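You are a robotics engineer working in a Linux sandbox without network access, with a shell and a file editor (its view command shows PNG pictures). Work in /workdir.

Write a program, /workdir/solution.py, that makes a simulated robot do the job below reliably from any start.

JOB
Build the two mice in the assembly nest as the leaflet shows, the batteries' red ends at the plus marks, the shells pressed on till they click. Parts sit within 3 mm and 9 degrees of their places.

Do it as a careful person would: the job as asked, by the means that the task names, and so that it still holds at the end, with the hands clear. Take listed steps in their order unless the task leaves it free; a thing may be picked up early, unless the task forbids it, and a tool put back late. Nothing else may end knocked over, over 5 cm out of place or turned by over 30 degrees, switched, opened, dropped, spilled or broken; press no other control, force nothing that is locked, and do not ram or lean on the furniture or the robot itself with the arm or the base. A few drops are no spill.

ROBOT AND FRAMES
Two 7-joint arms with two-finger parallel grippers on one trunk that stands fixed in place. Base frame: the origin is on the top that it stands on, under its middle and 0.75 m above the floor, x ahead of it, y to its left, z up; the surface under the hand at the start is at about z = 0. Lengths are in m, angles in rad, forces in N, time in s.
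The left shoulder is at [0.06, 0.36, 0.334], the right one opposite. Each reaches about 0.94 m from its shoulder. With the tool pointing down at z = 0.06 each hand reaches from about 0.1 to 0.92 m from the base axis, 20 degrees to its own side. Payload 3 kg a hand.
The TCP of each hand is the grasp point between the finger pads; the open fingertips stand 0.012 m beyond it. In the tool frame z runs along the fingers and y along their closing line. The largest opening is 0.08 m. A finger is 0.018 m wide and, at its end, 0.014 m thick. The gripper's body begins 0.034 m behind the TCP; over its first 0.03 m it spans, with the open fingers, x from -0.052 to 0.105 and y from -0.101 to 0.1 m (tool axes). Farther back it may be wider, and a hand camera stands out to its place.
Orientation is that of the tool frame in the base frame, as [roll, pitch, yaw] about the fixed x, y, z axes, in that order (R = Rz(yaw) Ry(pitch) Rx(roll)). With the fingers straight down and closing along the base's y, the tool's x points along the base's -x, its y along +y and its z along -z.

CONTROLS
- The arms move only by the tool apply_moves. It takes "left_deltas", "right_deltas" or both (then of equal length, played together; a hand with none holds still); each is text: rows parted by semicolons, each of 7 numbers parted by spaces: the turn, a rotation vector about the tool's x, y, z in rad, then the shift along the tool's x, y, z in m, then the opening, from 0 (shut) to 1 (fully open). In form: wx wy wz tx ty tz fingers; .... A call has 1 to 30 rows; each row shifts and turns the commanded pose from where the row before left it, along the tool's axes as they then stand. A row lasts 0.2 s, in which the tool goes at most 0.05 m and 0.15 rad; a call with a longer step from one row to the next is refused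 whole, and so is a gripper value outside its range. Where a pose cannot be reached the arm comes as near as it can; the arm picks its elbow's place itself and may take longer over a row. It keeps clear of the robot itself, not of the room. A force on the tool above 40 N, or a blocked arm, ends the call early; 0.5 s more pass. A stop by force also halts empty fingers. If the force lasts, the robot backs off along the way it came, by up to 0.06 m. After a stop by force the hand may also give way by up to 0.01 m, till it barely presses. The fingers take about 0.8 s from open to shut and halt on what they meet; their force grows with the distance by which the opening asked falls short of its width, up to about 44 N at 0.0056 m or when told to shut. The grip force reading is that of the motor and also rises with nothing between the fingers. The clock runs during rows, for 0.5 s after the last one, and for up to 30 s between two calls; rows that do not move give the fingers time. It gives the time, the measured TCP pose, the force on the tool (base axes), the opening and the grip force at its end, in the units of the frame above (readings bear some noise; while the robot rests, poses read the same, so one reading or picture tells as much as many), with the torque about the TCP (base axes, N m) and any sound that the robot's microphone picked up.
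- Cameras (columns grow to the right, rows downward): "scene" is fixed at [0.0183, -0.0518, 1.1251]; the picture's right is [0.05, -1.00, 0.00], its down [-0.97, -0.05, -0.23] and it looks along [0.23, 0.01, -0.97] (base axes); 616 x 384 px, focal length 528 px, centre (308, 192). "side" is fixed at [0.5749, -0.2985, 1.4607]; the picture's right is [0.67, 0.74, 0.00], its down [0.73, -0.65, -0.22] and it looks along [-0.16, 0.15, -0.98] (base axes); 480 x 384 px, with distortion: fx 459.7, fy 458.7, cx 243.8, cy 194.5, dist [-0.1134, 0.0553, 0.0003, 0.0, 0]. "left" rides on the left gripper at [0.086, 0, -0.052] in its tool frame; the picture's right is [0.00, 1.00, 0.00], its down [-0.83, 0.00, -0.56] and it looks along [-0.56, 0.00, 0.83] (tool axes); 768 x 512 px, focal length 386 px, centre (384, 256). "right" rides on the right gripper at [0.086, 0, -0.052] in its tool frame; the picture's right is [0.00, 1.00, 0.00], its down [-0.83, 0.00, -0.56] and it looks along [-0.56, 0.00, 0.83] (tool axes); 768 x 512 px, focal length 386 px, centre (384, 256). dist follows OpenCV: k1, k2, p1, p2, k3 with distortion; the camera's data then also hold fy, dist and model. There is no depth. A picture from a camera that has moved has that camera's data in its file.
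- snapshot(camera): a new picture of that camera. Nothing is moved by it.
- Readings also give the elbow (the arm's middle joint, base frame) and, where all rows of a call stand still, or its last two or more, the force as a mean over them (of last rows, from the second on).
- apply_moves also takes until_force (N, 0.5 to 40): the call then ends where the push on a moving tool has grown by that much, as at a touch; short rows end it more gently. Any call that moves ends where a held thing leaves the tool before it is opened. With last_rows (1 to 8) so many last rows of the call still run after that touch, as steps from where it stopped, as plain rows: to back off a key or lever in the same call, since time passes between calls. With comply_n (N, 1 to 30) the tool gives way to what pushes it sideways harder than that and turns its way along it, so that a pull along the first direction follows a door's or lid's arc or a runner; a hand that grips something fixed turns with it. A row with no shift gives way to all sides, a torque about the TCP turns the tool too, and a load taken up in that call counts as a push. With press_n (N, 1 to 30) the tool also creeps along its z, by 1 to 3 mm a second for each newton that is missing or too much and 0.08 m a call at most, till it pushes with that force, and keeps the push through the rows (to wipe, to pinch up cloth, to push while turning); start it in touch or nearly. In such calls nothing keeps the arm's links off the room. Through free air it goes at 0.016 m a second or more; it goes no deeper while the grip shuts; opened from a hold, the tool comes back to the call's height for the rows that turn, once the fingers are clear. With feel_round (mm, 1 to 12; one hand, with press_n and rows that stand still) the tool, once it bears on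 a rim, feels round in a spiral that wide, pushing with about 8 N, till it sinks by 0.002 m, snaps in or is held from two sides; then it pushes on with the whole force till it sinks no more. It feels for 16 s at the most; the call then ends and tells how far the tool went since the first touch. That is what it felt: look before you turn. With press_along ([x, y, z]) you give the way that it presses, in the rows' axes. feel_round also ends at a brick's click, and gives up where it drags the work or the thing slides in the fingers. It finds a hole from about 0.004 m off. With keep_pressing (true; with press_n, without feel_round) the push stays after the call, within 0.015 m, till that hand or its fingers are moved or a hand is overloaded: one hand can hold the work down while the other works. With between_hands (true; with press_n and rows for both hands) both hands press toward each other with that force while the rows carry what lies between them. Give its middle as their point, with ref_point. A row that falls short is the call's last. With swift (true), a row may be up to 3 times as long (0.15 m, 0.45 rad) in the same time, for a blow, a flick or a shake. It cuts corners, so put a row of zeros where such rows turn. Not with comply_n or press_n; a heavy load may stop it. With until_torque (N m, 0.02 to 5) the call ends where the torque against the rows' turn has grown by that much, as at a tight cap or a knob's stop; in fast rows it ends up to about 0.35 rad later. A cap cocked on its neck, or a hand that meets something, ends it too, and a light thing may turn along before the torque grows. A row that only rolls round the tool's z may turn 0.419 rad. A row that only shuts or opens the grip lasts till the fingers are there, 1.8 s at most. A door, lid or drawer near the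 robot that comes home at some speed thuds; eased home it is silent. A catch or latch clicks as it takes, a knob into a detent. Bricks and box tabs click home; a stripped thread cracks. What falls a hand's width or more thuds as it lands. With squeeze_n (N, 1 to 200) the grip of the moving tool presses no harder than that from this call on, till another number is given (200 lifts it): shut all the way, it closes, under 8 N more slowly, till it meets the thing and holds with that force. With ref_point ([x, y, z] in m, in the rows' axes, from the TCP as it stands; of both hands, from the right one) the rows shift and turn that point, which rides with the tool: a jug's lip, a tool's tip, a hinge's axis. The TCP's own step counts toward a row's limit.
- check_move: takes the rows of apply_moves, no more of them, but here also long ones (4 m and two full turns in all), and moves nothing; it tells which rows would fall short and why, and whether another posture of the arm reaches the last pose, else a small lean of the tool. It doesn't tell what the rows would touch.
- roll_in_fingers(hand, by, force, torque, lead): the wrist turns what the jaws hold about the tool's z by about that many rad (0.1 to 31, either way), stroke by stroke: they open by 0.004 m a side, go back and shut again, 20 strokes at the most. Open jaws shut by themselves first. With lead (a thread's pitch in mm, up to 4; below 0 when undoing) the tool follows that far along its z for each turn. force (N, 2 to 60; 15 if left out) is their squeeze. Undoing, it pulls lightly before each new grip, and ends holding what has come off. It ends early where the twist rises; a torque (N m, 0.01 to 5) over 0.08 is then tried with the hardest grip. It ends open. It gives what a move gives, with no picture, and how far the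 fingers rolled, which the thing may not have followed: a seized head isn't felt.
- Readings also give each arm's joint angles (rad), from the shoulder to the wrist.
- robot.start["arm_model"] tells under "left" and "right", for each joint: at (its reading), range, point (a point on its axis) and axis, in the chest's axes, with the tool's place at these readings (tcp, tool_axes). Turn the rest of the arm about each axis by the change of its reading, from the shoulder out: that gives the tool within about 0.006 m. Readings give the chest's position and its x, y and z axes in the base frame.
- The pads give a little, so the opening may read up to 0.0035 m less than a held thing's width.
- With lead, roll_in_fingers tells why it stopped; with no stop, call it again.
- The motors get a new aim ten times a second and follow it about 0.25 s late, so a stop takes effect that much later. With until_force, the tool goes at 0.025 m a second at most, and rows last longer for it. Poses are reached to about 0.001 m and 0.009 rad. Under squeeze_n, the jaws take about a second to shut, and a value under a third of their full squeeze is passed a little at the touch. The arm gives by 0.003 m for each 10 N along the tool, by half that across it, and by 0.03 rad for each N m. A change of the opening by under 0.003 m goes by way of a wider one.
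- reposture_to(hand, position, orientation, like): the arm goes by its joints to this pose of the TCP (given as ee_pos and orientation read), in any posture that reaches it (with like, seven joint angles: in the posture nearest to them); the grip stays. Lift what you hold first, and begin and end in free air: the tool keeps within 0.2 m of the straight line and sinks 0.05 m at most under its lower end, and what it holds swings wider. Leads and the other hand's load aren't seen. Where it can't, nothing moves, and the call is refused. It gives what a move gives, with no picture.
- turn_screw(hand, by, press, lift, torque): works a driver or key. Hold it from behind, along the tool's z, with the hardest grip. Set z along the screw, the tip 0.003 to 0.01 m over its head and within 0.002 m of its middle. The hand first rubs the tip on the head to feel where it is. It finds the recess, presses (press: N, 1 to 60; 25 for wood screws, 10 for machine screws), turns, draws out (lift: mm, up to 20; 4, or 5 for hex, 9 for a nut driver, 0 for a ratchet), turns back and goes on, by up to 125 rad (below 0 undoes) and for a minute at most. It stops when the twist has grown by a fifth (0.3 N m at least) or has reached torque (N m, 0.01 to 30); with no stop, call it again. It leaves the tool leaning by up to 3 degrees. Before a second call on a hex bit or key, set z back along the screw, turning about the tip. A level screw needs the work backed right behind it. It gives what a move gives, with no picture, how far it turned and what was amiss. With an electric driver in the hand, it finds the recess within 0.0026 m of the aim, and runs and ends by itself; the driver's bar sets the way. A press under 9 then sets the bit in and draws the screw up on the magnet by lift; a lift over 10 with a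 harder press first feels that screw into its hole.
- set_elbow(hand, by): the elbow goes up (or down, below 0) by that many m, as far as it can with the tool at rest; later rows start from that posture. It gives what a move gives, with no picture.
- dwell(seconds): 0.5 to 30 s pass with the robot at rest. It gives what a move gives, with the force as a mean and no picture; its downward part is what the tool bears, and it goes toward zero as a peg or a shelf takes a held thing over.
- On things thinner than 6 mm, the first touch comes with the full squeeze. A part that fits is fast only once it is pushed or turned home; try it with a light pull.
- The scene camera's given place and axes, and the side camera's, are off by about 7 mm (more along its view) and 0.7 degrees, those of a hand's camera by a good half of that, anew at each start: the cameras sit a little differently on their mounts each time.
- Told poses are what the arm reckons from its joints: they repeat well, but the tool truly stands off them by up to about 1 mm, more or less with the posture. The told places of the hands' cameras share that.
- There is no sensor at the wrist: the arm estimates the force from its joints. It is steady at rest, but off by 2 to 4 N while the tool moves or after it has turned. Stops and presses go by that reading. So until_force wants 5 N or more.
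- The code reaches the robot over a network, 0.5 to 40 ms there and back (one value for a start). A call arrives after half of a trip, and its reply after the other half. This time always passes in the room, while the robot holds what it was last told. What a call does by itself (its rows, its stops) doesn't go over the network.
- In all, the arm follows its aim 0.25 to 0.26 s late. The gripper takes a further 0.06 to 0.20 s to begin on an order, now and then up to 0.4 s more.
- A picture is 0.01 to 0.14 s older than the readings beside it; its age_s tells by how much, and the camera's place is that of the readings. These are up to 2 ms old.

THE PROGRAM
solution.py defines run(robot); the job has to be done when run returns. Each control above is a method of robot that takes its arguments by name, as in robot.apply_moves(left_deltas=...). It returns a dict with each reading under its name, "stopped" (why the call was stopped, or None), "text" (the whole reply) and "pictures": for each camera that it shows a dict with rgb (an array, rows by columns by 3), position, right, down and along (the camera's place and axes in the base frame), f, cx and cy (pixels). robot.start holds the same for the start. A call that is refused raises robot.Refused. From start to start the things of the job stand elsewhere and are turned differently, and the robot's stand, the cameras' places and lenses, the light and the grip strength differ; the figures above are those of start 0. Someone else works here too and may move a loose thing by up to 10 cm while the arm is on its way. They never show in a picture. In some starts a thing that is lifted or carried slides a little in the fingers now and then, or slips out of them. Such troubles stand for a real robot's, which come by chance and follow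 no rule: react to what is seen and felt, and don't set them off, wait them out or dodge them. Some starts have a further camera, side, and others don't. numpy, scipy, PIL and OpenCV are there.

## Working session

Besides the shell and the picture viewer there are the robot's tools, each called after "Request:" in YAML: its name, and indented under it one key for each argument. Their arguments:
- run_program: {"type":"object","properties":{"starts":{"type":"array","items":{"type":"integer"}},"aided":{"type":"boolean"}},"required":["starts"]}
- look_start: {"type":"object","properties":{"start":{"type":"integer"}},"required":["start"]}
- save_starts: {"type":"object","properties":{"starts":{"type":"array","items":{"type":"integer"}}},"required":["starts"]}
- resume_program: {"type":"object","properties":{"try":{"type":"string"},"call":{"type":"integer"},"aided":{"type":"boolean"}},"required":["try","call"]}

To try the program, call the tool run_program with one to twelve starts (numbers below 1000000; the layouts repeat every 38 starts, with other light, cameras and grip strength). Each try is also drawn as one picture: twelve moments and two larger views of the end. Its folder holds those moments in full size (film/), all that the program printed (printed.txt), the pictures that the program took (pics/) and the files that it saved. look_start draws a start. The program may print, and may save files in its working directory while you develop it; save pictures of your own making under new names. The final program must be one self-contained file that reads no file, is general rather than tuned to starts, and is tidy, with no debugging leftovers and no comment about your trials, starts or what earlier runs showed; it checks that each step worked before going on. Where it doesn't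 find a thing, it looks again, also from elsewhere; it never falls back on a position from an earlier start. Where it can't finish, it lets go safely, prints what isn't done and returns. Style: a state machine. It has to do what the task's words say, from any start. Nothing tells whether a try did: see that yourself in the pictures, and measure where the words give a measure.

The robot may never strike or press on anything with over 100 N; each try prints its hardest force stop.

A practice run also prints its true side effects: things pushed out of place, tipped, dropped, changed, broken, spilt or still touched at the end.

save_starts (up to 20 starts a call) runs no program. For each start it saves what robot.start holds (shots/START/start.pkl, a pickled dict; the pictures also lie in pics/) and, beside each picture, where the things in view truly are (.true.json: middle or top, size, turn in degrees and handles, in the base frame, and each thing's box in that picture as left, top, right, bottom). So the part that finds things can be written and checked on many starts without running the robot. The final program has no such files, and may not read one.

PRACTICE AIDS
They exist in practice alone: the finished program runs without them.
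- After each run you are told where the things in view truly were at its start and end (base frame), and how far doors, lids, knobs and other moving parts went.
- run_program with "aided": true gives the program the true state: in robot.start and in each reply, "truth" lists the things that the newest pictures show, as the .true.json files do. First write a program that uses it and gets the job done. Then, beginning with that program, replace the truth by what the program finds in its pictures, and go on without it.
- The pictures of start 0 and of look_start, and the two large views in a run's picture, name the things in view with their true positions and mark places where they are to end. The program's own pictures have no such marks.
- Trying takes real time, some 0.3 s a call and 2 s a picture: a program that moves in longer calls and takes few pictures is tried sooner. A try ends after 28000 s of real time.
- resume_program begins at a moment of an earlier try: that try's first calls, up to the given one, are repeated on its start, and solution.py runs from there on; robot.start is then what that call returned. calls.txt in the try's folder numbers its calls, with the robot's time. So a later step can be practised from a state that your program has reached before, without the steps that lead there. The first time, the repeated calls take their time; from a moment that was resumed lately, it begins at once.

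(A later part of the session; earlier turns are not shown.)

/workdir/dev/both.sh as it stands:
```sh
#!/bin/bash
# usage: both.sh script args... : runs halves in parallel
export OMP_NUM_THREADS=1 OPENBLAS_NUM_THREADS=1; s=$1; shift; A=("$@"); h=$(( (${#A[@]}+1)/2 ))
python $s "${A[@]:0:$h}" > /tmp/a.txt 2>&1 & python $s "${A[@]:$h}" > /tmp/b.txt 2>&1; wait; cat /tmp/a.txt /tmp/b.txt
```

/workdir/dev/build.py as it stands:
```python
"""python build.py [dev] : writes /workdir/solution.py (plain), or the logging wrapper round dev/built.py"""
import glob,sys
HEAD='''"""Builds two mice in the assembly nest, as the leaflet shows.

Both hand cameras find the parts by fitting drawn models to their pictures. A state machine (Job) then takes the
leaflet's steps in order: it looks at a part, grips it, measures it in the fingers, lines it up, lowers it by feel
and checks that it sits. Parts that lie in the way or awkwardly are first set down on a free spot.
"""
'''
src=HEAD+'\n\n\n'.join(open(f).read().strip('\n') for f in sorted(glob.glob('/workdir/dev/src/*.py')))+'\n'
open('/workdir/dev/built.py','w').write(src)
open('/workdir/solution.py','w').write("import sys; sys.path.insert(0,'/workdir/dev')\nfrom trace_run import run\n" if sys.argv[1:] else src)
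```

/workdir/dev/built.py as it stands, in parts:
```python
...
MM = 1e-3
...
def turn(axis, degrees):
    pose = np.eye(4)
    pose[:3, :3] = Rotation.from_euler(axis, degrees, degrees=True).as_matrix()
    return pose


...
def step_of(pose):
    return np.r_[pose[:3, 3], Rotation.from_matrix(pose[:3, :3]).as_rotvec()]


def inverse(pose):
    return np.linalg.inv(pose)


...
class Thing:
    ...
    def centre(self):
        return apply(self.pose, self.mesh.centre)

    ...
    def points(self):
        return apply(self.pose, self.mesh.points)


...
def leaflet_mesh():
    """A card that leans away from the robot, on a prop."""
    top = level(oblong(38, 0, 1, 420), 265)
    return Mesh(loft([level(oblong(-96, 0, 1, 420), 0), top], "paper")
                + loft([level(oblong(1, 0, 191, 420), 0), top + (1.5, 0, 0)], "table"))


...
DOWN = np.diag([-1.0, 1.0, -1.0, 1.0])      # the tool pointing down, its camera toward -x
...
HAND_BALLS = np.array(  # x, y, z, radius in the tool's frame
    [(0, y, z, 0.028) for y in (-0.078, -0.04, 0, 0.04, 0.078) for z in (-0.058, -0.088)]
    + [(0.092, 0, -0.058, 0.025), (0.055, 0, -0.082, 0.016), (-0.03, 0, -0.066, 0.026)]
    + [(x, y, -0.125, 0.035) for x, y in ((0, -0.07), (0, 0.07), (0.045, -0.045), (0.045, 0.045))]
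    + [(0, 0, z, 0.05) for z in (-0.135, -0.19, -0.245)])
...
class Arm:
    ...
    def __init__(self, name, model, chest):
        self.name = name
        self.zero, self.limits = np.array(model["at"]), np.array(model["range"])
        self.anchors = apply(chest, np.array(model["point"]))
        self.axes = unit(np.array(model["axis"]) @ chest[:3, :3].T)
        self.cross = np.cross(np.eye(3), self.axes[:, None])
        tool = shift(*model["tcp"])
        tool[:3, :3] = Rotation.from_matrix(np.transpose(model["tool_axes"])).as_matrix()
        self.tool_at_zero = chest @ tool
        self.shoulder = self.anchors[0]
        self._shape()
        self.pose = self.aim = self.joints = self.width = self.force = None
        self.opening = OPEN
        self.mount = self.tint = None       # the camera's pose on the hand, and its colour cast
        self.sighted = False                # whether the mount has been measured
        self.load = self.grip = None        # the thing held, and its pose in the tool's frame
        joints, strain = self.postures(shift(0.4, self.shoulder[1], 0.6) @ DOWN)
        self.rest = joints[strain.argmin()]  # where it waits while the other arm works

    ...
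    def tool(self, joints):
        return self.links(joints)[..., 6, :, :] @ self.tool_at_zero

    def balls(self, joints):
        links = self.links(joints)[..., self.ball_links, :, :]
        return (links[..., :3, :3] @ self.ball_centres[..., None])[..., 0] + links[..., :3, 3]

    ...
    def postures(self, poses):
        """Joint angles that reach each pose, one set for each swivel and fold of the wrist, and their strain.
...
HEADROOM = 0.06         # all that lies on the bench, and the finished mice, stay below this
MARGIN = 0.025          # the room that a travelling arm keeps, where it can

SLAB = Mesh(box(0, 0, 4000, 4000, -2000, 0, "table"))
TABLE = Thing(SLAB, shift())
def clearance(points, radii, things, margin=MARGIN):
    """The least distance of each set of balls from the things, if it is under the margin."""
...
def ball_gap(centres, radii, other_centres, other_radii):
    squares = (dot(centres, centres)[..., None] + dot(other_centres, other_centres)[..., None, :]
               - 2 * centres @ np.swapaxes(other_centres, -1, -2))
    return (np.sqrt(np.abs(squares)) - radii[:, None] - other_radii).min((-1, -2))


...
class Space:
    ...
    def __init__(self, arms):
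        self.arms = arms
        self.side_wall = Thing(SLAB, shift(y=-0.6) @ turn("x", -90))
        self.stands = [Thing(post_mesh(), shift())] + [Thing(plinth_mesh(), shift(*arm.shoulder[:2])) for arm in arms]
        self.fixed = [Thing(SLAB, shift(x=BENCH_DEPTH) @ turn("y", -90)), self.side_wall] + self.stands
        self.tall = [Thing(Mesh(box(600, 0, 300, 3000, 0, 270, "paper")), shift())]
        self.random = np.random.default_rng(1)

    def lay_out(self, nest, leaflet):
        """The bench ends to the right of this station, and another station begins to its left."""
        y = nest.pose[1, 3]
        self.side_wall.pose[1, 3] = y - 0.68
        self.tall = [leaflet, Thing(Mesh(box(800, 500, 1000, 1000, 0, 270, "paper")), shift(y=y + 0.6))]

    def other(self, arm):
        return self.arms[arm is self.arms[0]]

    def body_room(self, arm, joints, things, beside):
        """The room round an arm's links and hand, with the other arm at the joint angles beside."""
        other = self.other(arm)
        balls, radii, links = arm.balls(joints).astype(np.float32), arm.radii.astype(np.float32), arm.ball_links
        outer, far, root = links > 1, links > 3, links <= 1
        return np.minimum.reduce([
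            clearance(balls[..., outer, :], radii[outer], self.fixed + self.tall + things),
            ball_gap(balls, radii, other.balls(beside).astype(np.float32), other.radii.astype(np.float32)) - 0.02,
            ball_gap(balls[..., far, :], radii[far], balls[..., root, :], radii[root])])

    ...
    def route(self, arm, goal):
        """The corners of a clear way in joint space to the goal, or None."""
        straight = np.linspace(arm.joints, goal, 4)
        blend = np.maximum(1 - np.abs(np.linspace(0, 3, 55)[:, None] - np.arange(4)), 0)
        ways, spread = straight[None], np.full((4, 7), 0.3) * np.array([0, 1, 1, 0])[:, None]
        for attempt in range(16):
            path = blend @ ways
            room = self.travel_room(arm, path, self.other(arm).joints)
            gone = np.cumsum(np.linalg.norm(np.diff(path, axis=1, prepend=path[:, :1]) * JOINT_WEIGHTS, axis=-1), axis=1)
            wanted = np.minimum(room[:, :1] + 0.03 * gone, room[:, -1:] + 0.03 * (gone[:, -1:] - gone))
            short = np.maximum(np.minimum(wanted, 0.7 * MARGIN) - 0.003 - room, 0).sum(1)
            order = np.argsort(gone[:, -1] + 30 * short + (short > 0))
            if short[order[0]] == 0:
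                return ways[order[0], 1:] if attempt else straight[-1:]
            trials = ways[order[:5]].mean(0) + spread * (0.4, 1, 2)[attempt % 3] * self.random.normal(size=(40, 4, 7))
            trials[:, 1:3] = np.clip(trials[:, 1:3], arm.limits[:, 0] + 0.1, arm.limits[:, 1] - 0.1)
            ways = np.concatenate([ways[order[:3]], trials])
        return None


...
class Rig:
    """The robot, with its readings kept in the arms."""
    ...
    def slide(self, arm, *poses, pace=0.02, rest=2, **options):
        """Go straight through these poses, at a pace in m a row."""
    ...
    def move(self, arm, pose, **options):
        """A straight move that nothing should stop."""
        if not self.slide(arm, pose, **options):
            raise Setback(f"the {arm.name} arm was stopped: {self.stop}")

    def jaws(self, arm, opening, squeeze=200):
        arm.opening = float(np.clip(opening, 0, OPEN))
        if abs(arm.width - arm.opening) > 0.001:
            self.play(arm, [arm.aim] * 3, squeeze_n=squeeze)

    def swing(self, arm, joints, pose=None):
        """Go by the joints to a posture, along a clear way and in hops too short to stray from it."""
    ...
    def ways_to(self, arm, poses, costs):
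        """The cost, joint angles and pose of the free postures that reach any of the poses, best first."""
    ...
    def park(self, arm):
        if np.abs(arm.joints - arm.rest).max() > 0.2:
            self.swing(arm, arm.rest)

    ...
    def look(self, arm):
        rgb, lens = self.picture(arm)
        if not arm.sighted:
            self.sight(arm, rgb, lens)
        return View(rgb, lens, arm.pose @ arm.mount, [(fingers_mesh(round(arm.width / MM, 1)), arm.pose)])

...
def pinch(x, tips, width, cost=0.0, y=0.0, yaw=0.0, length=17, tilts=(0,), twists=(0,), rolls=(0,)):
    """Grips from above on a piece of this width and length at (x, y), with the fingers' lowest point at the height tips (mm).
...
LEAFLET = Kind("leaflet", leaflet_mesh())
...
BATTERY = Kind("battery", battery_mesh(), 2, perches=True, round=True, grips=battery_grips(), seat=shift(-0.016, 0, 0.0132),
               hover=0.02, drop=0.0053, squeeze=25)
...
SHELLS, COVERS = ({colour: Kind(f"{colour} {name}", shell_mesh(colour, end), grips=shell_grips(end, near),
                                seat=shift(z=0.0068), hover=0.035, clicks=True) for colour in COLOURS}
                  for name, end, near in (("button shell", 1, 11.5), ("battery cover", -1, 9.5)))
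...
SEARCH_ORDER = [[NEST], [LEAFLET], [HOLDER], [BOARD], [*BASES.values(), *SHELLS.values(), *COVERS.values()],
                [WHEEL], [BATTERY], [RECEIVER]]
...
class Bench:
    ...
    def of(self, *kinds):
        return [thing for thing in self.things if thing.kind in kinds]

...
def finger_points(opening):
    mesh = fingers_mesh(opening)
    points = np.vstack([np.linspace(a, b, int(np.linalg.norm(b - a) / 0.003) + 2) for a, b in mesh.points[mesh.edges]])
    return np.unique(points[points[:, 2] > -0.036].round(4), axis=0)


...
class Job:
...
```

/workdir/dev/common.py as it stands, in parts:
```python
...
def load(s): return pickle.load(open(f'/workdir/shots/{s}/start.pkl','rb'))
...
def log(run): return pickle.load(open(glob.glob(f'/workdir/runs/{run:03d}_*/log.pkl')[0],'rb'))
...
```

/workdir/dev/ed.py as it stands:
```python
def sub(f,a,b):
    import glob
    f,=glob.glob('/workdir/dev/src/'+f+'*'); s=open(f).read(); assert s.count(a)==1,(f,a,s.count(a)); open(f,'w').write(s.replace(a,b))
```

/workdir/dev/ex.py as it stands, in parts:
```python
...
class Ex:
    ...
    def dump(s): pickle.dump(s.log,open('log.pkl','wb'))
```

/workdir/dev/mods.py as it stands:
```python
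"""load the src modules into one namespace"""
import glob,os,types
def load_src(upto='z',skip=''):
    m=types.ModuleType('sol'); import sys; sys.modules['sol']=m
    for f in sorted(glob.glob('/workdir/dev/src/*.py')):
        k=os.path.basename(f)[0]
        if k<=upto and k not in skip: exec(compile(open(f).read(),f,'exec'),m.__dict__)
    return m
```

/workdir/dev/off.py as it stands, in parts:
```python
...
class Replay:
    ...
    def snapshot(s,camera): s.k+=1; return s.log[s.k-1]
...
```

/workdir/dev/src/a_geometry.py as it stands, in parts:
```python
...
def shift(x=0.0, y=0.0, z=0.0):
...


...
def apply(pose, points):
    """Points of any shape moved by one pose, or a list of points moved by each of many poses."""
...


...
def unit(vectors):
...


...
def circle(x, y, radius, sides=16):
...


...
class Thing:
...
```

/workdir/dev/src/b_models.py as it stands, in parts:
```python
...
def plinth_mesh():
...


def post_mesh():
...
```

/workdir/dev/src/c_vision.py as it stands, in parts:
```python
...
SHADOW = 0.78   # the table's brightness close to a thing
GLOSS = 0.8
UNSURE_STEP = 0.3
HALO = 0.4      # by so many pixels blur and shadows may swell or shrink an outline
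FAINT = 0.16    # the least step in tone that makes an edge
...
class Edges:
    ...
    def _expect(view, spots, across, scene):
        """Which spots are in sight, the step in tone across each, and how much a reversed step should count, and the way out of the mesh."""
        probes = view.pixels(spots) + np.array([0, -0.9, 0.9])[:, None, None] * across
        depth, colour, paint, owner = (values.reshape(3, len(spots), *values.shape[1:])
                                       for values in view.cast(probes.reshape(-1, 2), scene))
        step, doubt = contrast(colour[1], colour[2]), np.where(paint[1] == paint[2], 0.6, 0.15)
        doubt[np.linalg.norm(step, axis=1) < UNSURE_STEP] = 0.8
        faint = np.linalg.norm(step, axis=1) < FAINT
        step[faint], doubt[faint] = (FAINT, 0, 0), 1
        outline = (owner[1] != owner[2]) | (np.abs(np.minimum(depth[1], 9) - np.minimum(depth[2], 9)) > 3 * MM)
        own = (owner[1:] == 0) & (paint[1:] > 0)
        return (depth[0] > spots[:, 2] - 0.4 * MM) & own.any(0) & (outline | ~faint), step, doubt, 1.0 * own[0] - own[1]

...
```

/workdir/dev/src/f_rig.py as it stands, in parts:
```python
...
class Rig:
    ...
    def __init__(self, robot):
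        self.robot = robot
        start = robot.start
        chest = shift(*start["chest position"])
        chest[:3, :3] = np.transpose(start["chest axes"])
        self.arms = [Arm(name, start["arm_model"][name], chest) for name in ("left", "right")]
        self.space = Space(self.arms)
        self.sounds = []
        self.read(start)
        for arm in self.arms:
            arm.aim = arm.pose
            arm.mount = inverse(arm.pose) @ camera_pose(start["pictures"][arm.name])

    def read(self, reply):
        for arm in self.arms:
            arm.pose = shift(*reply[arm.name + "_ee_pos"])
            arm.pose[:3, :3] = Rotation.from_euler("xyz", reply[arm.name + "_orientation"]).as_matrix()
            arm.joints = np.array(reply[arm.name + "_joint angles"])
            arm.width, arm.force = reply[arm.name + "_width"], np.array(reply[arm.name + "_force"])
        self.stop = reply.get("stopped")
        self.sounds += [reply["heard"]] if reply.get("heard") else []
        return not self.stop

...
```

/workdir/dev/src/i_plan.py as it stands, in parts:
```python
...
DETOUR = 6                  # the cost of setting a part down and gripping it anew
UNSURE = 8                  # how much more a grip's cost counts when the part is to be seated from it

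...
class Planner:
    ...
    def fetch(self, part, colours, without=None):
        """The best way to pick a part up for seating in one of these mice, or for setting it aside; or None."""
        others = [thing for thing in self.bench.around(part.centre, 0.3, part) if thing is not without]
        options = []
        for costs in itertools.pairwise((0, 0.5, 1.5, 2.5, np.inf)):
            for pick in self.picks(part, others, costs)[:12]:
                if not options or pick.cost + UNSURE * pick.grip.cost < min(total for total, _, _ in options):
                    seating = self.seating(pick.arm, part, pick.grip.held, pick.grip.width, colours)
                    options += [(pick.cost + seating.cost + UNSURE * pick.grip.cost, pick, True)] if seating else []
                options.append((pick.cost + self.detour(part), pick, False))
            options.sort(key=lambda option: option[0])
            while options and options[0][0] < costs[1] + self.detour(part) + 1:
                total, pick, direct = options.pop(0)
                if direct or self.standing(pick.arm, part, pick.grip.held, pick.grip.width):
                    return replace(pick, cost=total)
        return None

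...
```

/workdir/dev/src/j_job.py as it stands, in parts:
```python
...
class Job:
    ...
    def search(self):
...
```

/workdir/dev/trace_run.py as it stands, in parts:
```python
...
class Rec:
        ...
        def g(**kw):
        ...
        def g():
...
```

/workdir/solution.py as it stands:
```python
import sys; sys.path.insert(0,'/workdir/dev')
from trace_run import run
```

```bash
cd /workdir/dev; cat > /tmp/e1.py <<'E'
import sys; sys.path.insert(0,'/workdir/dev')
from ed import sub
# --- vision comments
sub('c_','''GLOSS = 0.8
UNSURE_STEP = 0.3
''','''GLOSS = 0.8     # how much of its hue a surface loses when seen at a grazing angle
UNSURE = 0.3    # a step in tone smaller than this may show either way round
''')
sub('c_','< UNSURE_STEP]','< UNSURE]')
sub('i_','UNSURE = 8                  # how','FUSSY = 8                   # how')
s=open('/workdir/dev/src/i_plan.py').read().replace('UNSURE *','FUSSY *'); open('/workdir/dev/src/i_plan.py','w').write(s)
# --- self-clearance, level carry
sub('d_','''    def balls(self, joints):''','''    def at_height(self, joints, z):
        """Joint angles near the given ones that put the tool straight above or below them, at the height z."""
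        for _ in range(3):
            links, place = self.links(joints), self.tool(joints)[:3, 3]
            axes, anchors = ((links[:, :3, :3] @ vectors[..., None])[..., 0] for vectors in (self.axes, self.anchors))
            slopes = np.c_[np.cross(axes, place - anchors - links[:, :3, 3]), axes]
            joints = joints + np.linalg.lstsq(slopes.T, np.r_[(z - place[2]) * UP, 0, 0, 0], rcond=0.02)[0]
        return np.clip(joints, self.limits[:, 0] + 0.06, self.limits[:, 1] - 0.06)

    def balls(self, joints):''')
sub('e_','''MARGIN = 0.025          # the room that a travelling arm keeps, where it can
''','''MARGIN = 0.025          # the room that a travelling arm keeps, where it can
SHY_OF_PLINTH, SHY_OF_OTHER, SHY_OF_SELF = 0.03, 0.022, 0.011     # the robot itself stops this far from its own parts
''')
sub('e_','''        self.stands = [Thing(post_mesh(), shift())] + [Thing(plinth_mesh(), shift(*arm.shoulder[:2])) for arm in arms]
''','''        self.plinths = [Thing(plinth_mesh(), shift(*arm.shoulder[:2])) for arm in arms]
        self.stands = [Thing(post_mesh(), shift())] + self.plinths
''')
sub('e_','''            ball_gap(balls, radii, other.balls(beside).astype(np.float32), other.radii.astype(np.float32)) - 0.02,
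            ball_gap(balls[..., far, :], radii[far], balls[..., root, :], radii[root])])''','''            clearance(balls[..., far, :], radii[far] + SHY_OF_PLINTH, self.plinths),
            ball_gap(balls, radii, other.balls(beside).astype(np.float32), other.radii.astype(np.float32)) - SHY_OF_OTHER,
            ball_gap(balls[..., far, :], radii[far], balls[..., root, :], radii[root]) - SHY_OF_SELF])''')
sub('e_','''        """The corners of a clear way in joint space to the goal, or None."""
        straight = np.linspace(arm.joints, goal, 4)
        blend = np.maximum(1 - np.abs(np.linspace(0, 3, 55)[:, None] - np.arange(4)), 0)
        ways, spread = straight[None], np.full((4, 7), 0.3) * np.array([0, 1, 1, 0])[:, None]
        for attempt in range(16):
''','''        """The corners of a clear way in joint space to the goal, or None. A load is carried level where it can be."""
        straight = np.linspace(arm.joints, goal, 4)
        blend = np.maximum(1 - np.abs(np.linspace(0, 3, 55)[:, None] - np.arange(4)), 0)
        ways, spread = straight[None].copy(), np.full((4, 7), 0.3) * np.array([0, 1, 1, 0])[:, None]
        heights = arm.tool(straight)[:, 2, 3]
        level_heights = np.linspace(heights[0], heights[-1], 4)
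        if arm.load and np.abs(heights - level_heights).max() > 0.008:
            ways[0, 1:3] = [arm.at_height(straight[k], level_heights[k]) for k in (1, 2)]
        for attempt in range(16):
''')
sub('e_','''                return ways[order[0], 1:] if attempt else straight[-1:]
''','''                return straight[-1:] if np.array_equal(ways[order[0]], straight) else ways[order[0], 1:]
''')
sub('e_','''            ways = np.concatenate([ways[order[:3]], trials])''','''            ways = np.concatenate([ways[order[:3]], trials if attempt else trials[:0], straight[None]])''')
sub('f_','''        for arm in self.arms:
            arm.pose = shift(*reply''','''        for arm in self.arms:
            arm.before, arm.pose = arm.pose, shift(*reply''')
sub('f_','''            arm.pose = shift''' if 0 else '''arm.before, arm.pose = arm.pose, shift(*reply''','''arm.before, arm.pose = arm.pose, shift(*reply''')
sub('d_','''        self.pose = self.aim = self.joints''','''        self.pose = self.before = self.aim = self.joints''')
E
python /tmp/e1.py; ./both.sh t_plan.py $(seq 0 37) | cut -c1-260
```

```text
0 5s nest ~cirboa:l g0.0 c6.0 ~blubas:l g2.0 c8.0 whe:l g0.4 c3.6 ~bat:l g0.9 c7.8 ~blubatcov:r g2.2 c10.8
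1 6s nest ~cirboa:l g0.0 c6.1 ~blubas:l g2.0 c8.0 ~whibas:r g2.0 c8.0 ~cirboa:r g1.6 c8.7 ~rec:l g0.7 c7.1 ~blubatcov:l g1.7 c8.2
2 4s whe:l g0.4 c3.7 ~rec:l g1.9 c10.1
3 3s nest ~cirboa:r g0.0 c6.2 cirboa:r g0.6 c6.3 ~rec:l g0.8 c6.8
4 4s nest ~cirboa:l g0.6 c8.0 ~whibutshe:l g1.1 c7.8 ~blubatcov:r g1.6 c8.8
5 7s whibas:r g0.7 c7.9 ~cirboa:l g1.0 c7.0 ~cirboa:r g2.9 c9.1 ~bat:l g1.5 c8.2 ~whibutshe:r g0.9 c7.7
6 3s nest ~cirboa:r g0.0 c6.0 nest ~bat:r g0.0 c7.9
7 3s nest ~bat:r g0.0 c6.4 whibas:l g0.6 c6.0 ~rec:l g1.5 c7.9 blubatcov:r g0.0 c5.6
8 4s whe:r g0.4 c4.1 ~rec:r g2.0 c8.7 ~rec:l g1.9 c9.0
9 3s cirboa:l g0.6 c6.6 ~cirboa:l g1.2 c8.0 blocker ~blubatcov:l g0.0 c6.5 STUCK receiver at [ 0.28 -0.1   0.  ]
10 6s ~blubas:r g2.0 c8.0 ~cirboa:r g1.9 c9.0 blocker ~blubatcov:l g0.7 c7.5 STUCK battery at [ 0.17 -0.33  0.01]
11 3s nest ~cirboa:r g0.0 c6.2 ~rec:r g0.8 c7.2
12 4s nest ~bat:r g0.0 c6.0 ~cirboa:r g0.9 c8.6 whe:r g0.4 c4.3 ~rec:l g0.8 c7.2
13 5s nest ~bat:l g0.0 c6.4 ~blubas:l g2.0 c8.2 ~cirboa:l g1.9 c8.7 ~rec:l g0.8 c7.1
14 5s nest ~bat:r g0.0 c6.0 ~cirboa:r g2.9 c10.0 whe:r g0.4 c3.9 ~whibutshe:l g0.7 c7.7
15 3s nest ~cirboa:r g0.0 c6.0 ~bat:r g1.2 c7.6 ~blubutshe:r g0.9 c8.1
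16 5s ~blubas:l g2.0 c8.0 ~rec:r g1.5 c8.8 ~whibatcov:r g1.4 c8.6
17 5s nest ~cirboa:l g0.6 c7.9 nest ~bat:l g0.0 c6.0 whibas:r g0.4 c4.7 ~whibutshe:r g3.8 c11.1 STUCK blue button shell at [ 0.63 -0.31  0.01]
18 5s nest ~bat:l g0.0 c6.8 ~bat:l g1.5 c7.8 ~whibatcov:r g1.6 c10.2
19 5s ~cirboa:l g1.2 c7.9 ~bat:l g0.9 c7.2 ~bat:l g1.5 c8.3
20 3s ~cirboa:l g1.0 c7.5 whe:r g1.1 c12.8 STUCK battery at [ 0.07 -0.48  0.01]
21 5s nest ~cirboa:l g0.0 c6.7 blocker ~rec:l g0.0 c6.1 STUCK battery at [ 0.16 -0.3   0.01]
22 5s nest ~cirboa:l g0.0 c6.1 ~cirboa:l g0.9 c8.0 whe:r g0.8 c7.8 ~rec:l g0.8 c7.2 ~blubutshe:l g0.7 c7.3 ~whibatcov:r g0.7 c7.6
23 4s ~whibas:r g2.0 c8.0 rec:l g0.7 c7.1 rec:r g0.7 c7.2
24 6s whe:r g0.4 c4.3 ~bat:r g5.0 c14.1 ~rec:l g1.4 c7.6
25 4s nest ~cirboa:l g1.0 c7.1 nest ~cirboa:l g0.0 c9.2 blubas:r g0.6 c7.1 ~blubutshe:l g0.9 c7.8 whibatcov:l g0.0 c5.0
26 5s nest ~bat:r g0.0 c6.0 ~blubas:l g2.0 c8.0 ~rec:r g2.2 c9.0 ~whibutshe:r g0.9 c7.9 ~whibatcov:l g0.7 c7.7
27 5s nest ~cirboa:l g0.0 c6.0 nest ~bat:r g0.0 c8.3 whe:r g2.0 c19.0 ~bat:l g1.5 c8.2 rec:l g0.7 c6.9 ~whibutshe:l g0.7 c7.6 ~whibatcov:l g1.1 c7.7
28 7s nest ~bat:l g1.5 c7.5 ~whibas:l g2.7 c9.3 ~whibutshe:r g4.1 c11.5 whibatcov:l g0.0 c5.1 STUCK blue battery cover at [0.47 0.27 0.01]
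29 6s nest ~cirboa:l g0.0 c6.0 whe:l g0.4 c3.6 ~bat:r g2.9 c10.4 ~bat:r g2.5 c10.5
30 5s ~blubas:r g1.4 c10.0 ~cirboa:l g1.0 c7.4 whe:l g0.4 c3.7 ~bat:r g1.2 c8.2 STUCK receiver at [0.04 0.23 0.01]
31 4s nest ~cirboa:l g0.0 c6.3 nest ~bat:l g0.0 c6.9 whibas:l g0.6 c7.8 ~bat:l g2.2 c9.1
32 7s nest ~cirboa:l g0.0 c6.0 ~bat:r g1.6 c8.6 ~bat:r g1.5 c9.9 ~rec:l g0.8 c7.0 ~rec:r g0.8 c7.5 STUCK blue button shell at [ 0.54 -0.29  0.01]
33 3s nest blocker ~blubutshe:r g0.0 c6.4 STUCK battery at [0.44 0.04 0.01]
34 4s ~cirboa:r g1.2 c8.0 ~rec:r g0.8 c6.8 ~blubatcov:r g0.7 c7.3 blubatcov:r g0.0 c6.1
35 5s nest ~cirboa:l g0.0 c6.0 ~cirboa:l g1.0 c7.3 ~bat:l g1.5 c7.5 rec:l g0.7 c6.6 ~blubutshe:r g1.2 c7.7 ~whibatcov:r g0.7 c8.0
36 5s ~bat:l g2.9 c9.9 rec:l g0.7 c6.4
37 6s nest ~cirboa:r g0.0 c6.3 ~bat:r g2.9 c11.4 ~blubutshe:l g1.2 c7.6 ~whibatcov:r g4.1 c11.4
```

```bash
cd /workdir; cut -c1-330 runs/020_start0/log.txt | sed -n '1,9p;40,47p'; cd dev; python tr.py 21,2 | cut -c1-400
```

```text
left [ 0.191 -0.248  0.1  ] gap 41 True every row is in reach
left [ 0.277 -0.291  0.1  ] gap 18 True every row is in reach
left [ 0.288 -0.357  0.1  ] gap 29 True every row is in reach
it found no way there; nothing moved
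left [ 0.274 -0.318  0.14 ] gap 31 False every row is in reach
left [ 0.292 -0.321  0.1  ] gap 36 True every row is in reach
left [ 0.23  -0.264  0.1  ] gap 42 True every row is in reach
left [ 0.29  -0.346  0.2  ] gap 33 True every row is in reach
left [ 0.281 -0.341  0.1  ] gap 29 True every row is in reach
right [ 0.306 -0.38   0.14 ] gap 19 True every row is in reach
right [ 0.155 -0.161  0.2  ] gap 37 True every row is in reach
it found no way there; nothing moved
right [ 0.113 -0.146  0.1  ] gap 11 False right hand would fall short: row 1 (row 1: the arm would meet the robot's body; short by 0.006 m and 0.0 rad; another posture of the arm reaches the last pose)
right [ 0.29  -0.276  0.1  ] gap 67 True every row is in reach
right [ 0.279 -0.291  0.1  ] gap 18 True every row is in reach
right [ 0.093 -0.124  0.1  ] gap 28 True every row is in reach
right [ 0.281 -0.33   0.14 ] gap 21 True every row is in reach
== 021_start2  +blue base +white base +board +board
[138] GRASP: the fingers met something 14 mm above the wheel
[152] GRASP: the fingers met something 13 mm above the wheel +wheel +wheel
[232] ALIGN: the left arm was stopped: stopped (left hand): the held thing left the tool; the commanded p +battery
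[295] GRASP: the battery doesn't show where it lay
[305] GRASP: the battery doesn't show where it lay
[316] GRASP: the battery doesn't show where it lay
[325] GRASP: the battery doesn't show where it lay
[334] GRASP: the battery doesn't show where it lay
[345] GRASP: the battery doesn't show where it lay
[356] GRASP: the battery doesn't show where it lay
[365] GRASP: the battery doesn't show where it lay
[376] GRASP: the battery doesn't show where it lay
[388] GRASP: the battery doesn't show where it lay
[394] Not built in: the blue mouse's battery, the white mouse's receiver, the blue mouse's receiver, the 
```

```bash
cd /workdir/dev; python build.py; cat > x_probe2.py <<'E'
import built as S, numpy as np, pickle, time, re
from built import *
def run(robot):
    rig=Rig(robot); sp=rig.space; L,R=rig.arms; out=[]; rng=np.random.default_rng(int(abs(robot.start['left_ee_pos'][0])*1e4)); f=open('log.txt','w')
    sp.tall=[Thing(leaflet_mesh(),shift(.62,-.06))]; sp.side_wall.pose[1,3]=-.7
    for a in rig.arms: rig.move(a,shift(z=max(.38-a.pose[2,3],0))@a.aim,pace=.04,rest=0)
    def probe(a,T):
        o=sp.other(a); rig.park(o); t0=time.time(); c=o.shoulder*(1,1,0)
        while time.time()-t0<T:
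            ang=rng.uniform(-1.0,1.9)*(-1 if c[1]>0 else 1); d=np.array([np.cos(ang),np.sin(ang),0]); tilt=rng.choice([0,20,35,50]); way=np.degrees(ang)+rng.uniform(-70,70)
            Rr=turn('z',way)@turn('y',tilt)@turn('z',rng.uniform(0,360))@DOWN
            P0=shift(*(c+d*.23+(0,0,.09)))@Rr
            W=rig.ways_to(a,[P0],0)
            if not W: continue
            try: rig.swing(a,W[0][1],P0)
            except (Setback,robot.Refused) as e: print('pre',e,file=f,flush=True); continue
            for r in (.09,.115,.15):
                P=shift(*(c+d*r+(0,0,.012)))@Rr; s=step_of(inverse(a.aim)@P); t=time.time()
                txt=robot.check_move(**{a.name+'_deltas':' '.join('%.5f'%v for v in (*s[3:],*s[:3],rng.choice([0.,.3])))})['text']
                out.append((a.name,a.joints,o.joints,a.pose,P,txt,a.width)); print(a.name,round(ang,2),tilt,r,'%.1fs'%(time.time()-t),txt[:200],file=f,flush=True)
                if 'every row' in txt: break
            if rng.random()<.25: rig.jaws(a,rng.choice([0,.08]))
        rig.park(a)
    probe(L,300); probe(R,150)
    pickle.dump((robot.start,out),open('log.pkl','wb'))
E
printf "import sys; sys.path.insert(0,'/workdir/dev')\nfrom x_probe2 import run\n" > ../solution.py
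```

```text
(no output)
```

Request:
run_program:
  starts: [0,7]
  aided: true

```text
start 0: the program ran to its end; ended at 758 s after 707 calls; force stops 0; side effects: none; picture: runs/022_start0/film.png
truly, at the start (base frame, m): white mouse base middle [0.372, 0.159, 0.008], turned -90.0 degrees; circuit board middle [0.494, 0.323, 0.009], turned 12.0 degrees; scroll wheel middle [0.185, 0.135, 0.026], turned -83.0 degrees; red-tipped battery middle [0.59, 0.208, 0.005], turned 135.0 degrees; small receiver middle [0.257, 0.092, 0.009], turned 69.0 degrees; blue mouse base middle [0.151, -0.046, 0.008], turned 172.0 degrees; circuit board middle [0.352, -0.063, 0.017], turned 95.0 degrees; scroll wheel middle [0.202, -0.278, 0.026], turned -93.0 degrees; red-tipped battery middle [0.457, -0.506, 0.005], turned -18.0 degrees; small receiver middle [0.235, -0.154, 0.009], turned -171.0 degrees; white button shell middle [0.334, 0.269, 0.015], turned 136.0 degrees; white battery cover middle [0.372, 0.398, 0.015], turned -150.0 degrees; blue button shell middle [0.365, -0.253, 0.015], turned -14.0 degrees; blue battery cover middle [0.214, -0.473, 0.015], turned 1.0 degrees; leaflet middle [0.613, -0.057, 0.133], turned -92.0 degrees; guide bridge middle [0.465, 0.54, 0.006], turned -87.0 degrees
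truly, at the end (base frame, m): white mouse base middle [0.372, 0.159, 0.008], turned -90.0 degrees; circuit board middle [0.494, 0.323, 0.009], turned 12.0 degrees; scroll wheel middle [0.185, 0.135, 0.026], turned -83.0 degrees; red-tipped battery middle [0.59, 0.208, 0.005], turned 135.0 degrees; small receiver middle [0.257, 0.092, 0.009], turned 69.0 degrees; blue mouse base middle [0.151, -0.046, 0.008], turned 172.0 degrees; circuit board middle [0.352, -0.063, 0.017], turned 95.0 degrees; scroll wheel middle [0.202, -0.278, 0.026], turned -93.0 degrees; red-tipped battery middle [0.457, -0.506, 0.005], turned -18.0 degrees; small receiver middle [0.235, -0.154, 0.009], turned -171.0 degrees; white button shell middle [0.334, 0.269, 0.015], turned 136.0 degrees; white battery cover middle [0.372, 0.398, 0.015], turned -150.0 degrees; blue button shell middle [0.365, -0.253, 0.015], turned -14.0 degrees; blue battery cover middle [0.214, -0.473, 0.015], turned 1.0 degrees

start 7: the program ran to its end; ended at 811 s after 727 calls; force stops 0; side effects: none; picture: runs/022_start7/film.png
truly, at the start (base frame, m): white mouse base middle [0.422, -0.202, 0.008], turned -114.0 degrees; circuit board middle [0.306, -0.162, 0.021], turned -63.0 degrees; scroll wheel middle [0.28, -0.115, 0.026], turned -90.0 degrees; red-tipped battery middle [0.398, -0.359, 0.013], turned 79.0 degrees; small receiver middle [0.13, -0.198, 0.009], turned 90.0 degrees; blue mouse base middle [0.409, -0.632, 0.008], turned -156.0 degrees; circuit board middle [0.226, -0.628, 0.016], turned -162.0 degrees; scroll wheel middle [0.283, -0.604, 0.026], turned -89.0 degrees; red-tipped battery middle [0.279, -0.795, 0.005], turned 141.0 degrees; small receiver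 middle [0.302, -0.732, 0.009], turned 7.0 degrees; white button shell middle [0.377, -0.046, 0.015], turned -63.0 degrees; white battery cover middle [0.447, 0.043, 0.015], turned -173.0 degrees; blue button shell middle [0.55, -0.738, 0.015], turned -9.0 degrees; blue battery cover middle [0.122, -0.673, 0.015], turned 149.0 degrees; parts holder middle [0.283, -0.604, 0.014], turned -89.0 degrees; leaflet middle [0.616, -0.364, 0.133], turned -91.0 degrees
truly, at the end (base frame, m): white mouse base middle [0.422, -0.202, 0.008], turned -114.0 degrees; circuit board middle [0.306, -0.162, 0.021], turned -63.0 degrees; scroll wheel middle [0.28, -0.115, 0.026], turned -90.0 degrees; red-tipped battery middle [0.398, -0.359, 0.013], turned 79.0 degrees; small receiver middle [0.13, -0.198, 0.009], turned 90.0 degrees; blue mouse base middle [0.409, -0.632, 0.008], turned -156.0 degrees; circuit board middle [0.226, -0.628, 0.016], turned -162.0 degrees; scroll wheel middle [0.283, -0.604, 0.026], turned -89.0 degrees; red-tipped battery middle [0.279, -0.795, 0.005], turned 141.0 degrees; small receiver middle [0.302, -0.732, 0.009], turned 7.0 degrees; white button shell middle [0.377, -0.046, 0.015], turned -63.0 degrees; white battery cover middle [0.447, 0.043, 0.015], turned -173.0 degrees; blue button shell middle [0.55, -0.738, 0.015], turned -9.0 degrees; blue battery cover middle [0.122, -0.673, 0.015], turned 149.0 degrees
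```

```bash
cd /workdir/dev; cat > t_self.py <<'E'
from off import *
import re
D=[]
for s in (0,7):
    st,out=pickle.load(open(f'/workdir/runs/022_start{s}/log.pkl','rb'))
    class R: start=st
    rig=Rig(R)
    for name,q,oq,P0,P,txt,w in out:
        a=rig.arms[name=='right']; m=re.search(r'row 1: ([^;]*); short by ([\d.]+) m and ([\d.]+) rad',txt)
        D.append((a,rig.space.other(a),q,oq,P0,P,m[1] if m else None,float(m[2]) if m else 0,float(m[3]) if m else 0,w,rig.space))
if __name__=='__main__':
  print(len(D),Counter(d[6] for d in D))
  X=[]
  for a,o,q,oq,P0,P,why,d,r,w,sp in D:
    if why and 'body' not in why and 'other' not in why: continue
    pl=[sp.plinths[a.name=='left']]
    cb=clearance(apply(P,HAND_BALLS[:,:3]),HAND_BALLS[:,3],pl,.3); cf=clearance(apply(P,finger_points(0)),0,pl,.3); cf2=clearance(apply(P,finger_points(24)),0,pl,.3)
    J,s=a.postures(P); k=np.argmin(np.where(np.isfinite(s),np.abs(J-q).max(1),9)); g=ball_gap(a.balls(J[k]),a.radii,o.balls(oq),o.radii) if np.isfinite(s[k]) else np.nan
    X.append((cb*1e3,cf*1e3,cf2*1e3,g*1e3,d*1e3,r,bool(why)))
  X=np.array(X); pickle.dump(X,open('/tmp/X.pkl','wb'))
  import matplotlib; matplotlib.use('Agg')
E
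python t_self.py 2>&1 | tail -3; python - <<'E'
import pickle,numpy as np,cv2
X=pickle.load(open('/tmp/X.pkl','rb')); im=np.full((440,1320,3),255,np.uint8)
for p,(i,j) in enumerate(((0,1),(0,3),(0,4))):
    f=lambda x,y:(int(p*440+130+x*3),int(340-y*3))
    for v in range(-40,101,20): cv2.line(im,f(v,-30),f(v,110),(220,)*3 if v else (0,0,0)); cv2.line(im,f(-40,v),f(100,v),(220,)*3 if v else (0,0,0))
    for x in X:
        if np.isfinite(x[j]) and -42<x[i]<100: cv2.circle(im,f(x[i],x[j]),3,(0,0,255) if x[6] else (0,160,0),-1)
cv2.imwrite('/workdir/v/a.png',im)
E
```

```text
    import matplotlib; matplotlib.use('Agg')
    ^^^^^^^^^^^^^^^^^
ModuleNotFoundError: No module named 'matplotlib'
```

View /workdir/v/a.png

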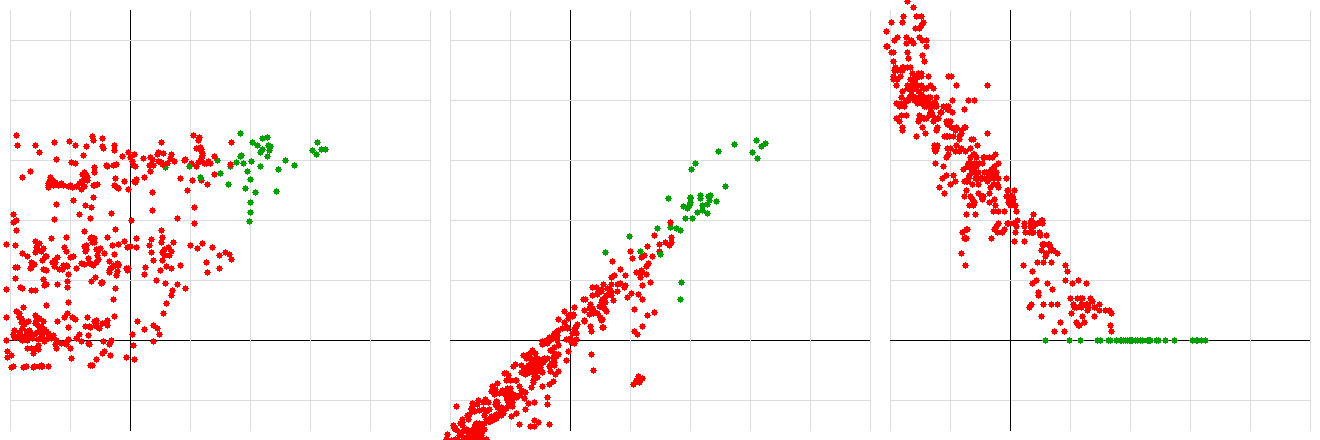

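```bash
cd /workdir/dev; sed -i '/matplotlib/d' t_self.py; cat > t_self2.py <<'E'
from t_self import *
from scipy.optimize import least_squares
print(Counter(d[6] for d in D), np.percentile([d[8] for d in D if d[6]],[50,90,99]))
def data(back):
    P=[];d=[];hit=[]
    for a,o,q,oq,P0,T,why,s,r,w,sp in D:
        if why and ('body' not in why or r>.05): continue
        T=shift(*(-o.shoulder*(1,1,0)+back*s*unit(P0[:3,3]-T[:3,3])))@T; P.append(T); d.append(0 if back else s); hit.append(bool(why))
    return np.array(P),np.array(d),np.array(hit)
def pen(p,P,nh,nb):
    h=p[:4*nh].reshape(-1,4); b=p[4*nh:].reshape(-1,4); b=b*(1,0,1,1); h=np.vstack([h,h*(1,-1,1,1)])
    c=apply(P,h[:,:3]); return (h[:,3,None]+b[:,3]-np.linalg.norm(c[:,:,None]-b[:,:3],axis=-1)).reshape(len(P),-1)
rng=np.random.default_rng(0)
for back in (0,1):
    P,d,hit=data(back); best=None
    for t in range(6):
        h=np.array([(0,.06,-.07,.05),(0,0,-.02,.03),(.08,0,-.06,.04),(0,0,-.15,.06)]); b=np.array([(0,0,.03,.09),(0,0,.11,.09),(-.08,0,.05,.08)])
        p0=np.r_[h.ravel(),b.ravel()]; p=p0+rng.normal(size=len(p0))*.01
        def res(p):
            e=pen(p,P,4,3).max(1)-d; return np.r_[np.where(hit,e,np.maximum(e,0))*1e3,(p-p0)*30]
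        r=least_squares(res,p,loss='soft_l1',f_scale=1,max_nfev=60)
        if best is None or r.cost<best.cost: best=r
    e=best.fun[:len(P)]; print(back,len(P),np.percentile(np.abs(e),[50,90,98])); print((best.x*1e3).reshape(-1,4).round(0)); k=pen(best.x,P,4,3).argmax(1); print(np.bincount(k//3%4),np.bincount(k%3))
E
OMP_NUM_THREADS=1 python t_self2.py
```

```text
Counter({"the arm would meet the robot's body": 556, 'the arm would meet the other arm': 40, None: 40}) [0. 0. 0.]
0 596 [ 3.18 10.46 16.09]
[[  -0.   77.  -64.   48.]
 [ -27.   -5.  -56.   35.]
 [  82.   -0.  -84.   53.]
 [   7.   -6. -127.   75.]
 [  -4.   -6.   67.  107.]
 [  -3.    9.   90.  103.]
 [ -78.   -6.   46.   69.]]
[303 102 191] [341 255]
1 596 [0.93 3.19 4.94]
[[  -0.   77.  -51.   48.]
 [ -40.   12.  -50.   36.]
 [ 102.    8.  -63.   27.]
 [  -0.    0. -150.   60.]
 [  -2.   -0.   84.   83.]
 [  -1.    0.  125.   84.]
 [ -80.   -0.   51.   84.]]
[295 119 182] [166 429   1]
```

```bash
cd /workdir/dev
cat > x_lab.py <<'E'
import built as S, numpy as np, pickle, time, re
from built import *
KD={k.name:k for tier in SEARCH_ORDER for k in tier}
def setup(robot,n):
    job=Job(robot); b=job.bench; b.things=[Thing(KD[k].mesh,p,KD[k],s) for k,p,s in pickle.load(open(f'/workdir/survey/found{n}.pkl','rb'))]
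    job.space.lay_out(b.nest,b.of(LEAFLET)[0])
    for a in job.rig.arms: job.rig.move(a,shift(z=max(.38-a.pose[2,3],0))@a.aim,pace=.04,rest=0)
    for a in job.rig.arms: job.rig.look(a)
    return job
E
cat > x_probe3.py <<'E'
from x_lab import *
def run(robot):
    job=setup(robot,0); rig,sp,b=job.rig,job.space,job.bench; L,R=rig.arms; rng=np.random.default_rng(0); f=open('log.txt','w'); out=[]
    def log(*a): print(*a,file=f,flush=True)
    rig.park(R); rig.jaws(L,0)
    c=R.shoulder*(1,1,0)
    for ang,tilt,cam in ((.5,70,1),(.9,70,1),(1.4,70,1),(1.7,70,1),(.7,55,0),(1.4,55,0),(.7,80,1)):
        d=np.array([np.cos(ang),np.sin(ang),0]); Rr=turn('z',np.degrees(ang))@turn('y',tilt)@turn('z',0 if cam else 180)@DOWN
        P0=shift(*(c+d*.19+(0,0,.16)))@Rr; W=rig.ways_to(L,[P0],0)
        if not W: log('no way',ang,tilt); continue
        try: rig.swing(L,W[0][1],P0)
        except Setback as e: log(e); continue
        for z in (.012,.1):
            P=shift(*(c+d*.08+(0,0,z)))@Rr; s=step_of(inverse(L.aim)@P); txt=robot.check_move(left_deltas=' '.join('%.5f'%v for v in (*s[3:],*s[:3],0)))['text']
            m=re.search(r'short by ([\d.]+)',txt); Q=shift(*float(m[1] if m else 0)*unit(P0[:3,3]-P[:3,3]))@P
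            log(ang,tilt,cam,'r %.0f z %.0f'%(np.hypot(*(Q[:2,3]-c[:2]))*1e3,Q[2,3]*1e3),'hand %.0f fingers %.0f'%(clearance(apply(Q,HAND_BALLS[:,:3]),HAND_BALLS[:,3],sp.plinths,.3)*1e3,clearance(apply(Q,finger_points(0)),0,sp.plinths,.3)*1e3),txt[36:110])
    for axis,tilt in (('y',0),('y',-28),('y',-35),('y',-42),('y',-50),('y',55),('y',62),('y',70),('y',78),('x',30),('x',45)):
        for _ in range(600):
            P=shift(rng.uniform(.1,.5),rng.uniform(0,.45),0)@turn('z',rng.uniform(0,360))@turn(axis,tilt)@DOWN
            P[2,3]-=min((apply(P,HAND_BALLS[:,:3])[:,2]-HAND_BALLS[:,3]).min(),apply(P,finger_points(0))[:,2].min())
            lo,hi=shift(z=-.02)@P,shift(z=.08)@P; J,st=L.postures(np.array([lo,hi])); k=st.max(0).argmin()
            if st[:,k].max()<2 and np.abs(J[0,k]-J[1,k]).max()<.5 and sp.body_room(L,J[:,k],b.things,R.rest).min()>.008 and clearance(apply(lo,finger_points(0)),0,b.things)>.01 and (L.balls(J[0,k])[3:17,2]-L.radii[3:17]).min()>.0: break
        else: log('none',axis,tilt); continue
        try: rig.swing(L,J[1,k],hi)
        except Setback as e: log(e); continue
        rig.move(L,shift(z=.015)@P); hit=not rig.slide(L,shift(z=-.022)@P,pace=.002,rest=0,until_force=6)
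        log(axis,tilt,'model z %.1f'%(P[2,3]*1e3),'touch z %.1f'%(L.pose[2,3]*1e3),hit,L.force.round(1),(rig.stop or '')[:60]); out.append((axis,tilt,L.pose,L.joints,hit)); rig.move(L,hi)
    def truth(name):
        return [(t['centre'],t['yaw'],t['tilt']) for t in robot.snapshot(camera='scene')['truth'] if t['name']==name]
    for kind,name,tilt,op,way,deep in ((SHELLS['white'],'white button shell',0,.012,(-.05,0,0),.001),(COVERS['white'],'white battery cover',40,.012,(-.04,0,0),.002),(BATTERY,'red-tipped battery',25,0,(-.04,0,0),.002)):
        p=max(b.of(kind),key=lambda t:t.centre[1]); log(name,truth(name)); rig.jaws(L,op)
        poses=[shift(z=.07)@shift(*p.centre[:2])@g.tool for yaw in range(0,180,30) for g in pinch(0,p.points[:,2].max()/MM,0,yaw=yaw,tilts=(tilt,-tilt)) if g.tool[2,0]>=-1e-6]
        _,q,hi=rig.ways_to(L,poses,0)[0]; rig.swing(L,q,hi); P=shift(z=-.07)@hi; rig.move(L,shift(z=.012)@P)
        rig.slide(L,shift(z=-.012)@P,pace=.001,rest=0,until_force=6); log('touch',(L.pose[2,3]-P[2,3])*1e3,L.force)
        down=shift(z=-deep)@L.pose; rig.slide(L,down); log(L.force)
        ok=rig.slide(L,shift(*way)@down,pace=.003,until_force=15); log(ok,L.force,(L.pose[:3,3]-down[:3,3])*1e3); rig.move(L,shift(z=.07)@L.aim); rig.park(L); log(truth(name))
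    pickle.dump(out,open('log.pkl','wb'))
E
printf "import sys; sys.path.insert(0,'/workdir/dev')\nfrom x_probe3 import run\n" > ../solution.py
```

```text
(no output)
```

Request:
run_program:
  starts: [0]
  aided: true

```text
start 0: the program ran to its end; ended at 221 s after 124 calls; force stops 0; side effects: none; picture: runs/023_start0/film.png
truly, at the start (base frame, m): white mouse base middle [0.372, 0.159, 0.008], turned -90.0 degrees; circuit board middle [0.494, 0.323, 0.009], turned 12.0 degrees; scroll wheel middle [0.185, 0.135, 0.026], turned -83.0 degrees; red-tipped battery middle [0.59, 0.208, 0.005], turned 135.0 degrees; small receiver middle [0.257, 0.092, 0.009], turned 69.0 degrees; blue mouse base middle [0.151, -0.046, 0.008], turned 172.0 degrees; circuit board middle [0.352, -0.063, 0.017], turned 95.0 degrees; scroll wheel middle [0.202, -0.278, 0.026], turned -93.0 degrees; red-tipped battery middle [0.457, -0.506, 0.005], turned -18.0 degrees; small receiver middle [0.235, -0.154, 0.009], turned -171.0 degrees; white button shell middle [0.334, 0.269, 0.015], turned 136.0 degrees; white battery cover middle [0.372, 0.398, 0.015], turned -150.0 degrees; blue button shell middle [0.365, -0.253, 0.015], turned -14.0 degrees; blue battery cover middle [0.214, -0.473, 0.015], turned 1.0 degrees; leaflet middle [0.613, -0.057, 0.133], turned -92.0 degrees; guide bridge middle [0.465, 0.54, 0.006], turned -87.0 degrees
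truly, at the end (base frame, m): white mouse base middle [0.372, 0.159, 0.008], turned -90.0 degrees; circuit board middle [0.494, 0.323, 0.009], turned 12.0 degrees; scroll wheel middle [0.185, 0.135, 0.026], turned -83.0 degrees; red-tipped battery middle [0.575, 0.211, 0.005], turned 135.0 degrees; small receiver middle [0.257, 0.092, 0.009], turned 69.0 degrees; blue mouse base middle [0.151, -0.046, 0.008], turned 172.0 degrees; circuit board middle [0.352, -0.063, 0.017], turned 95.0 degrees; scroll wheel middle [0.202, -0.278, 0.026], turned -93.0 degrees; red-tipped battery middle [0.457, -0.506, 0.005], turned -18.0 degrees; small receiver middle [0.235, -0.154, 0.009], turned -171.0 degrees; white button shell middle [0.328, 0.269, 0.015], turned 137.0 degrees; white battery cover middle [0.37, 0.403, 0.015], turned -151.0 degrees; blue button shell middle [0.365, -0.253, 0.015], turned -14.0 degrees; blue battery cover middle [0.214, -0.473, 0.015], turned 1.0 degrees
```

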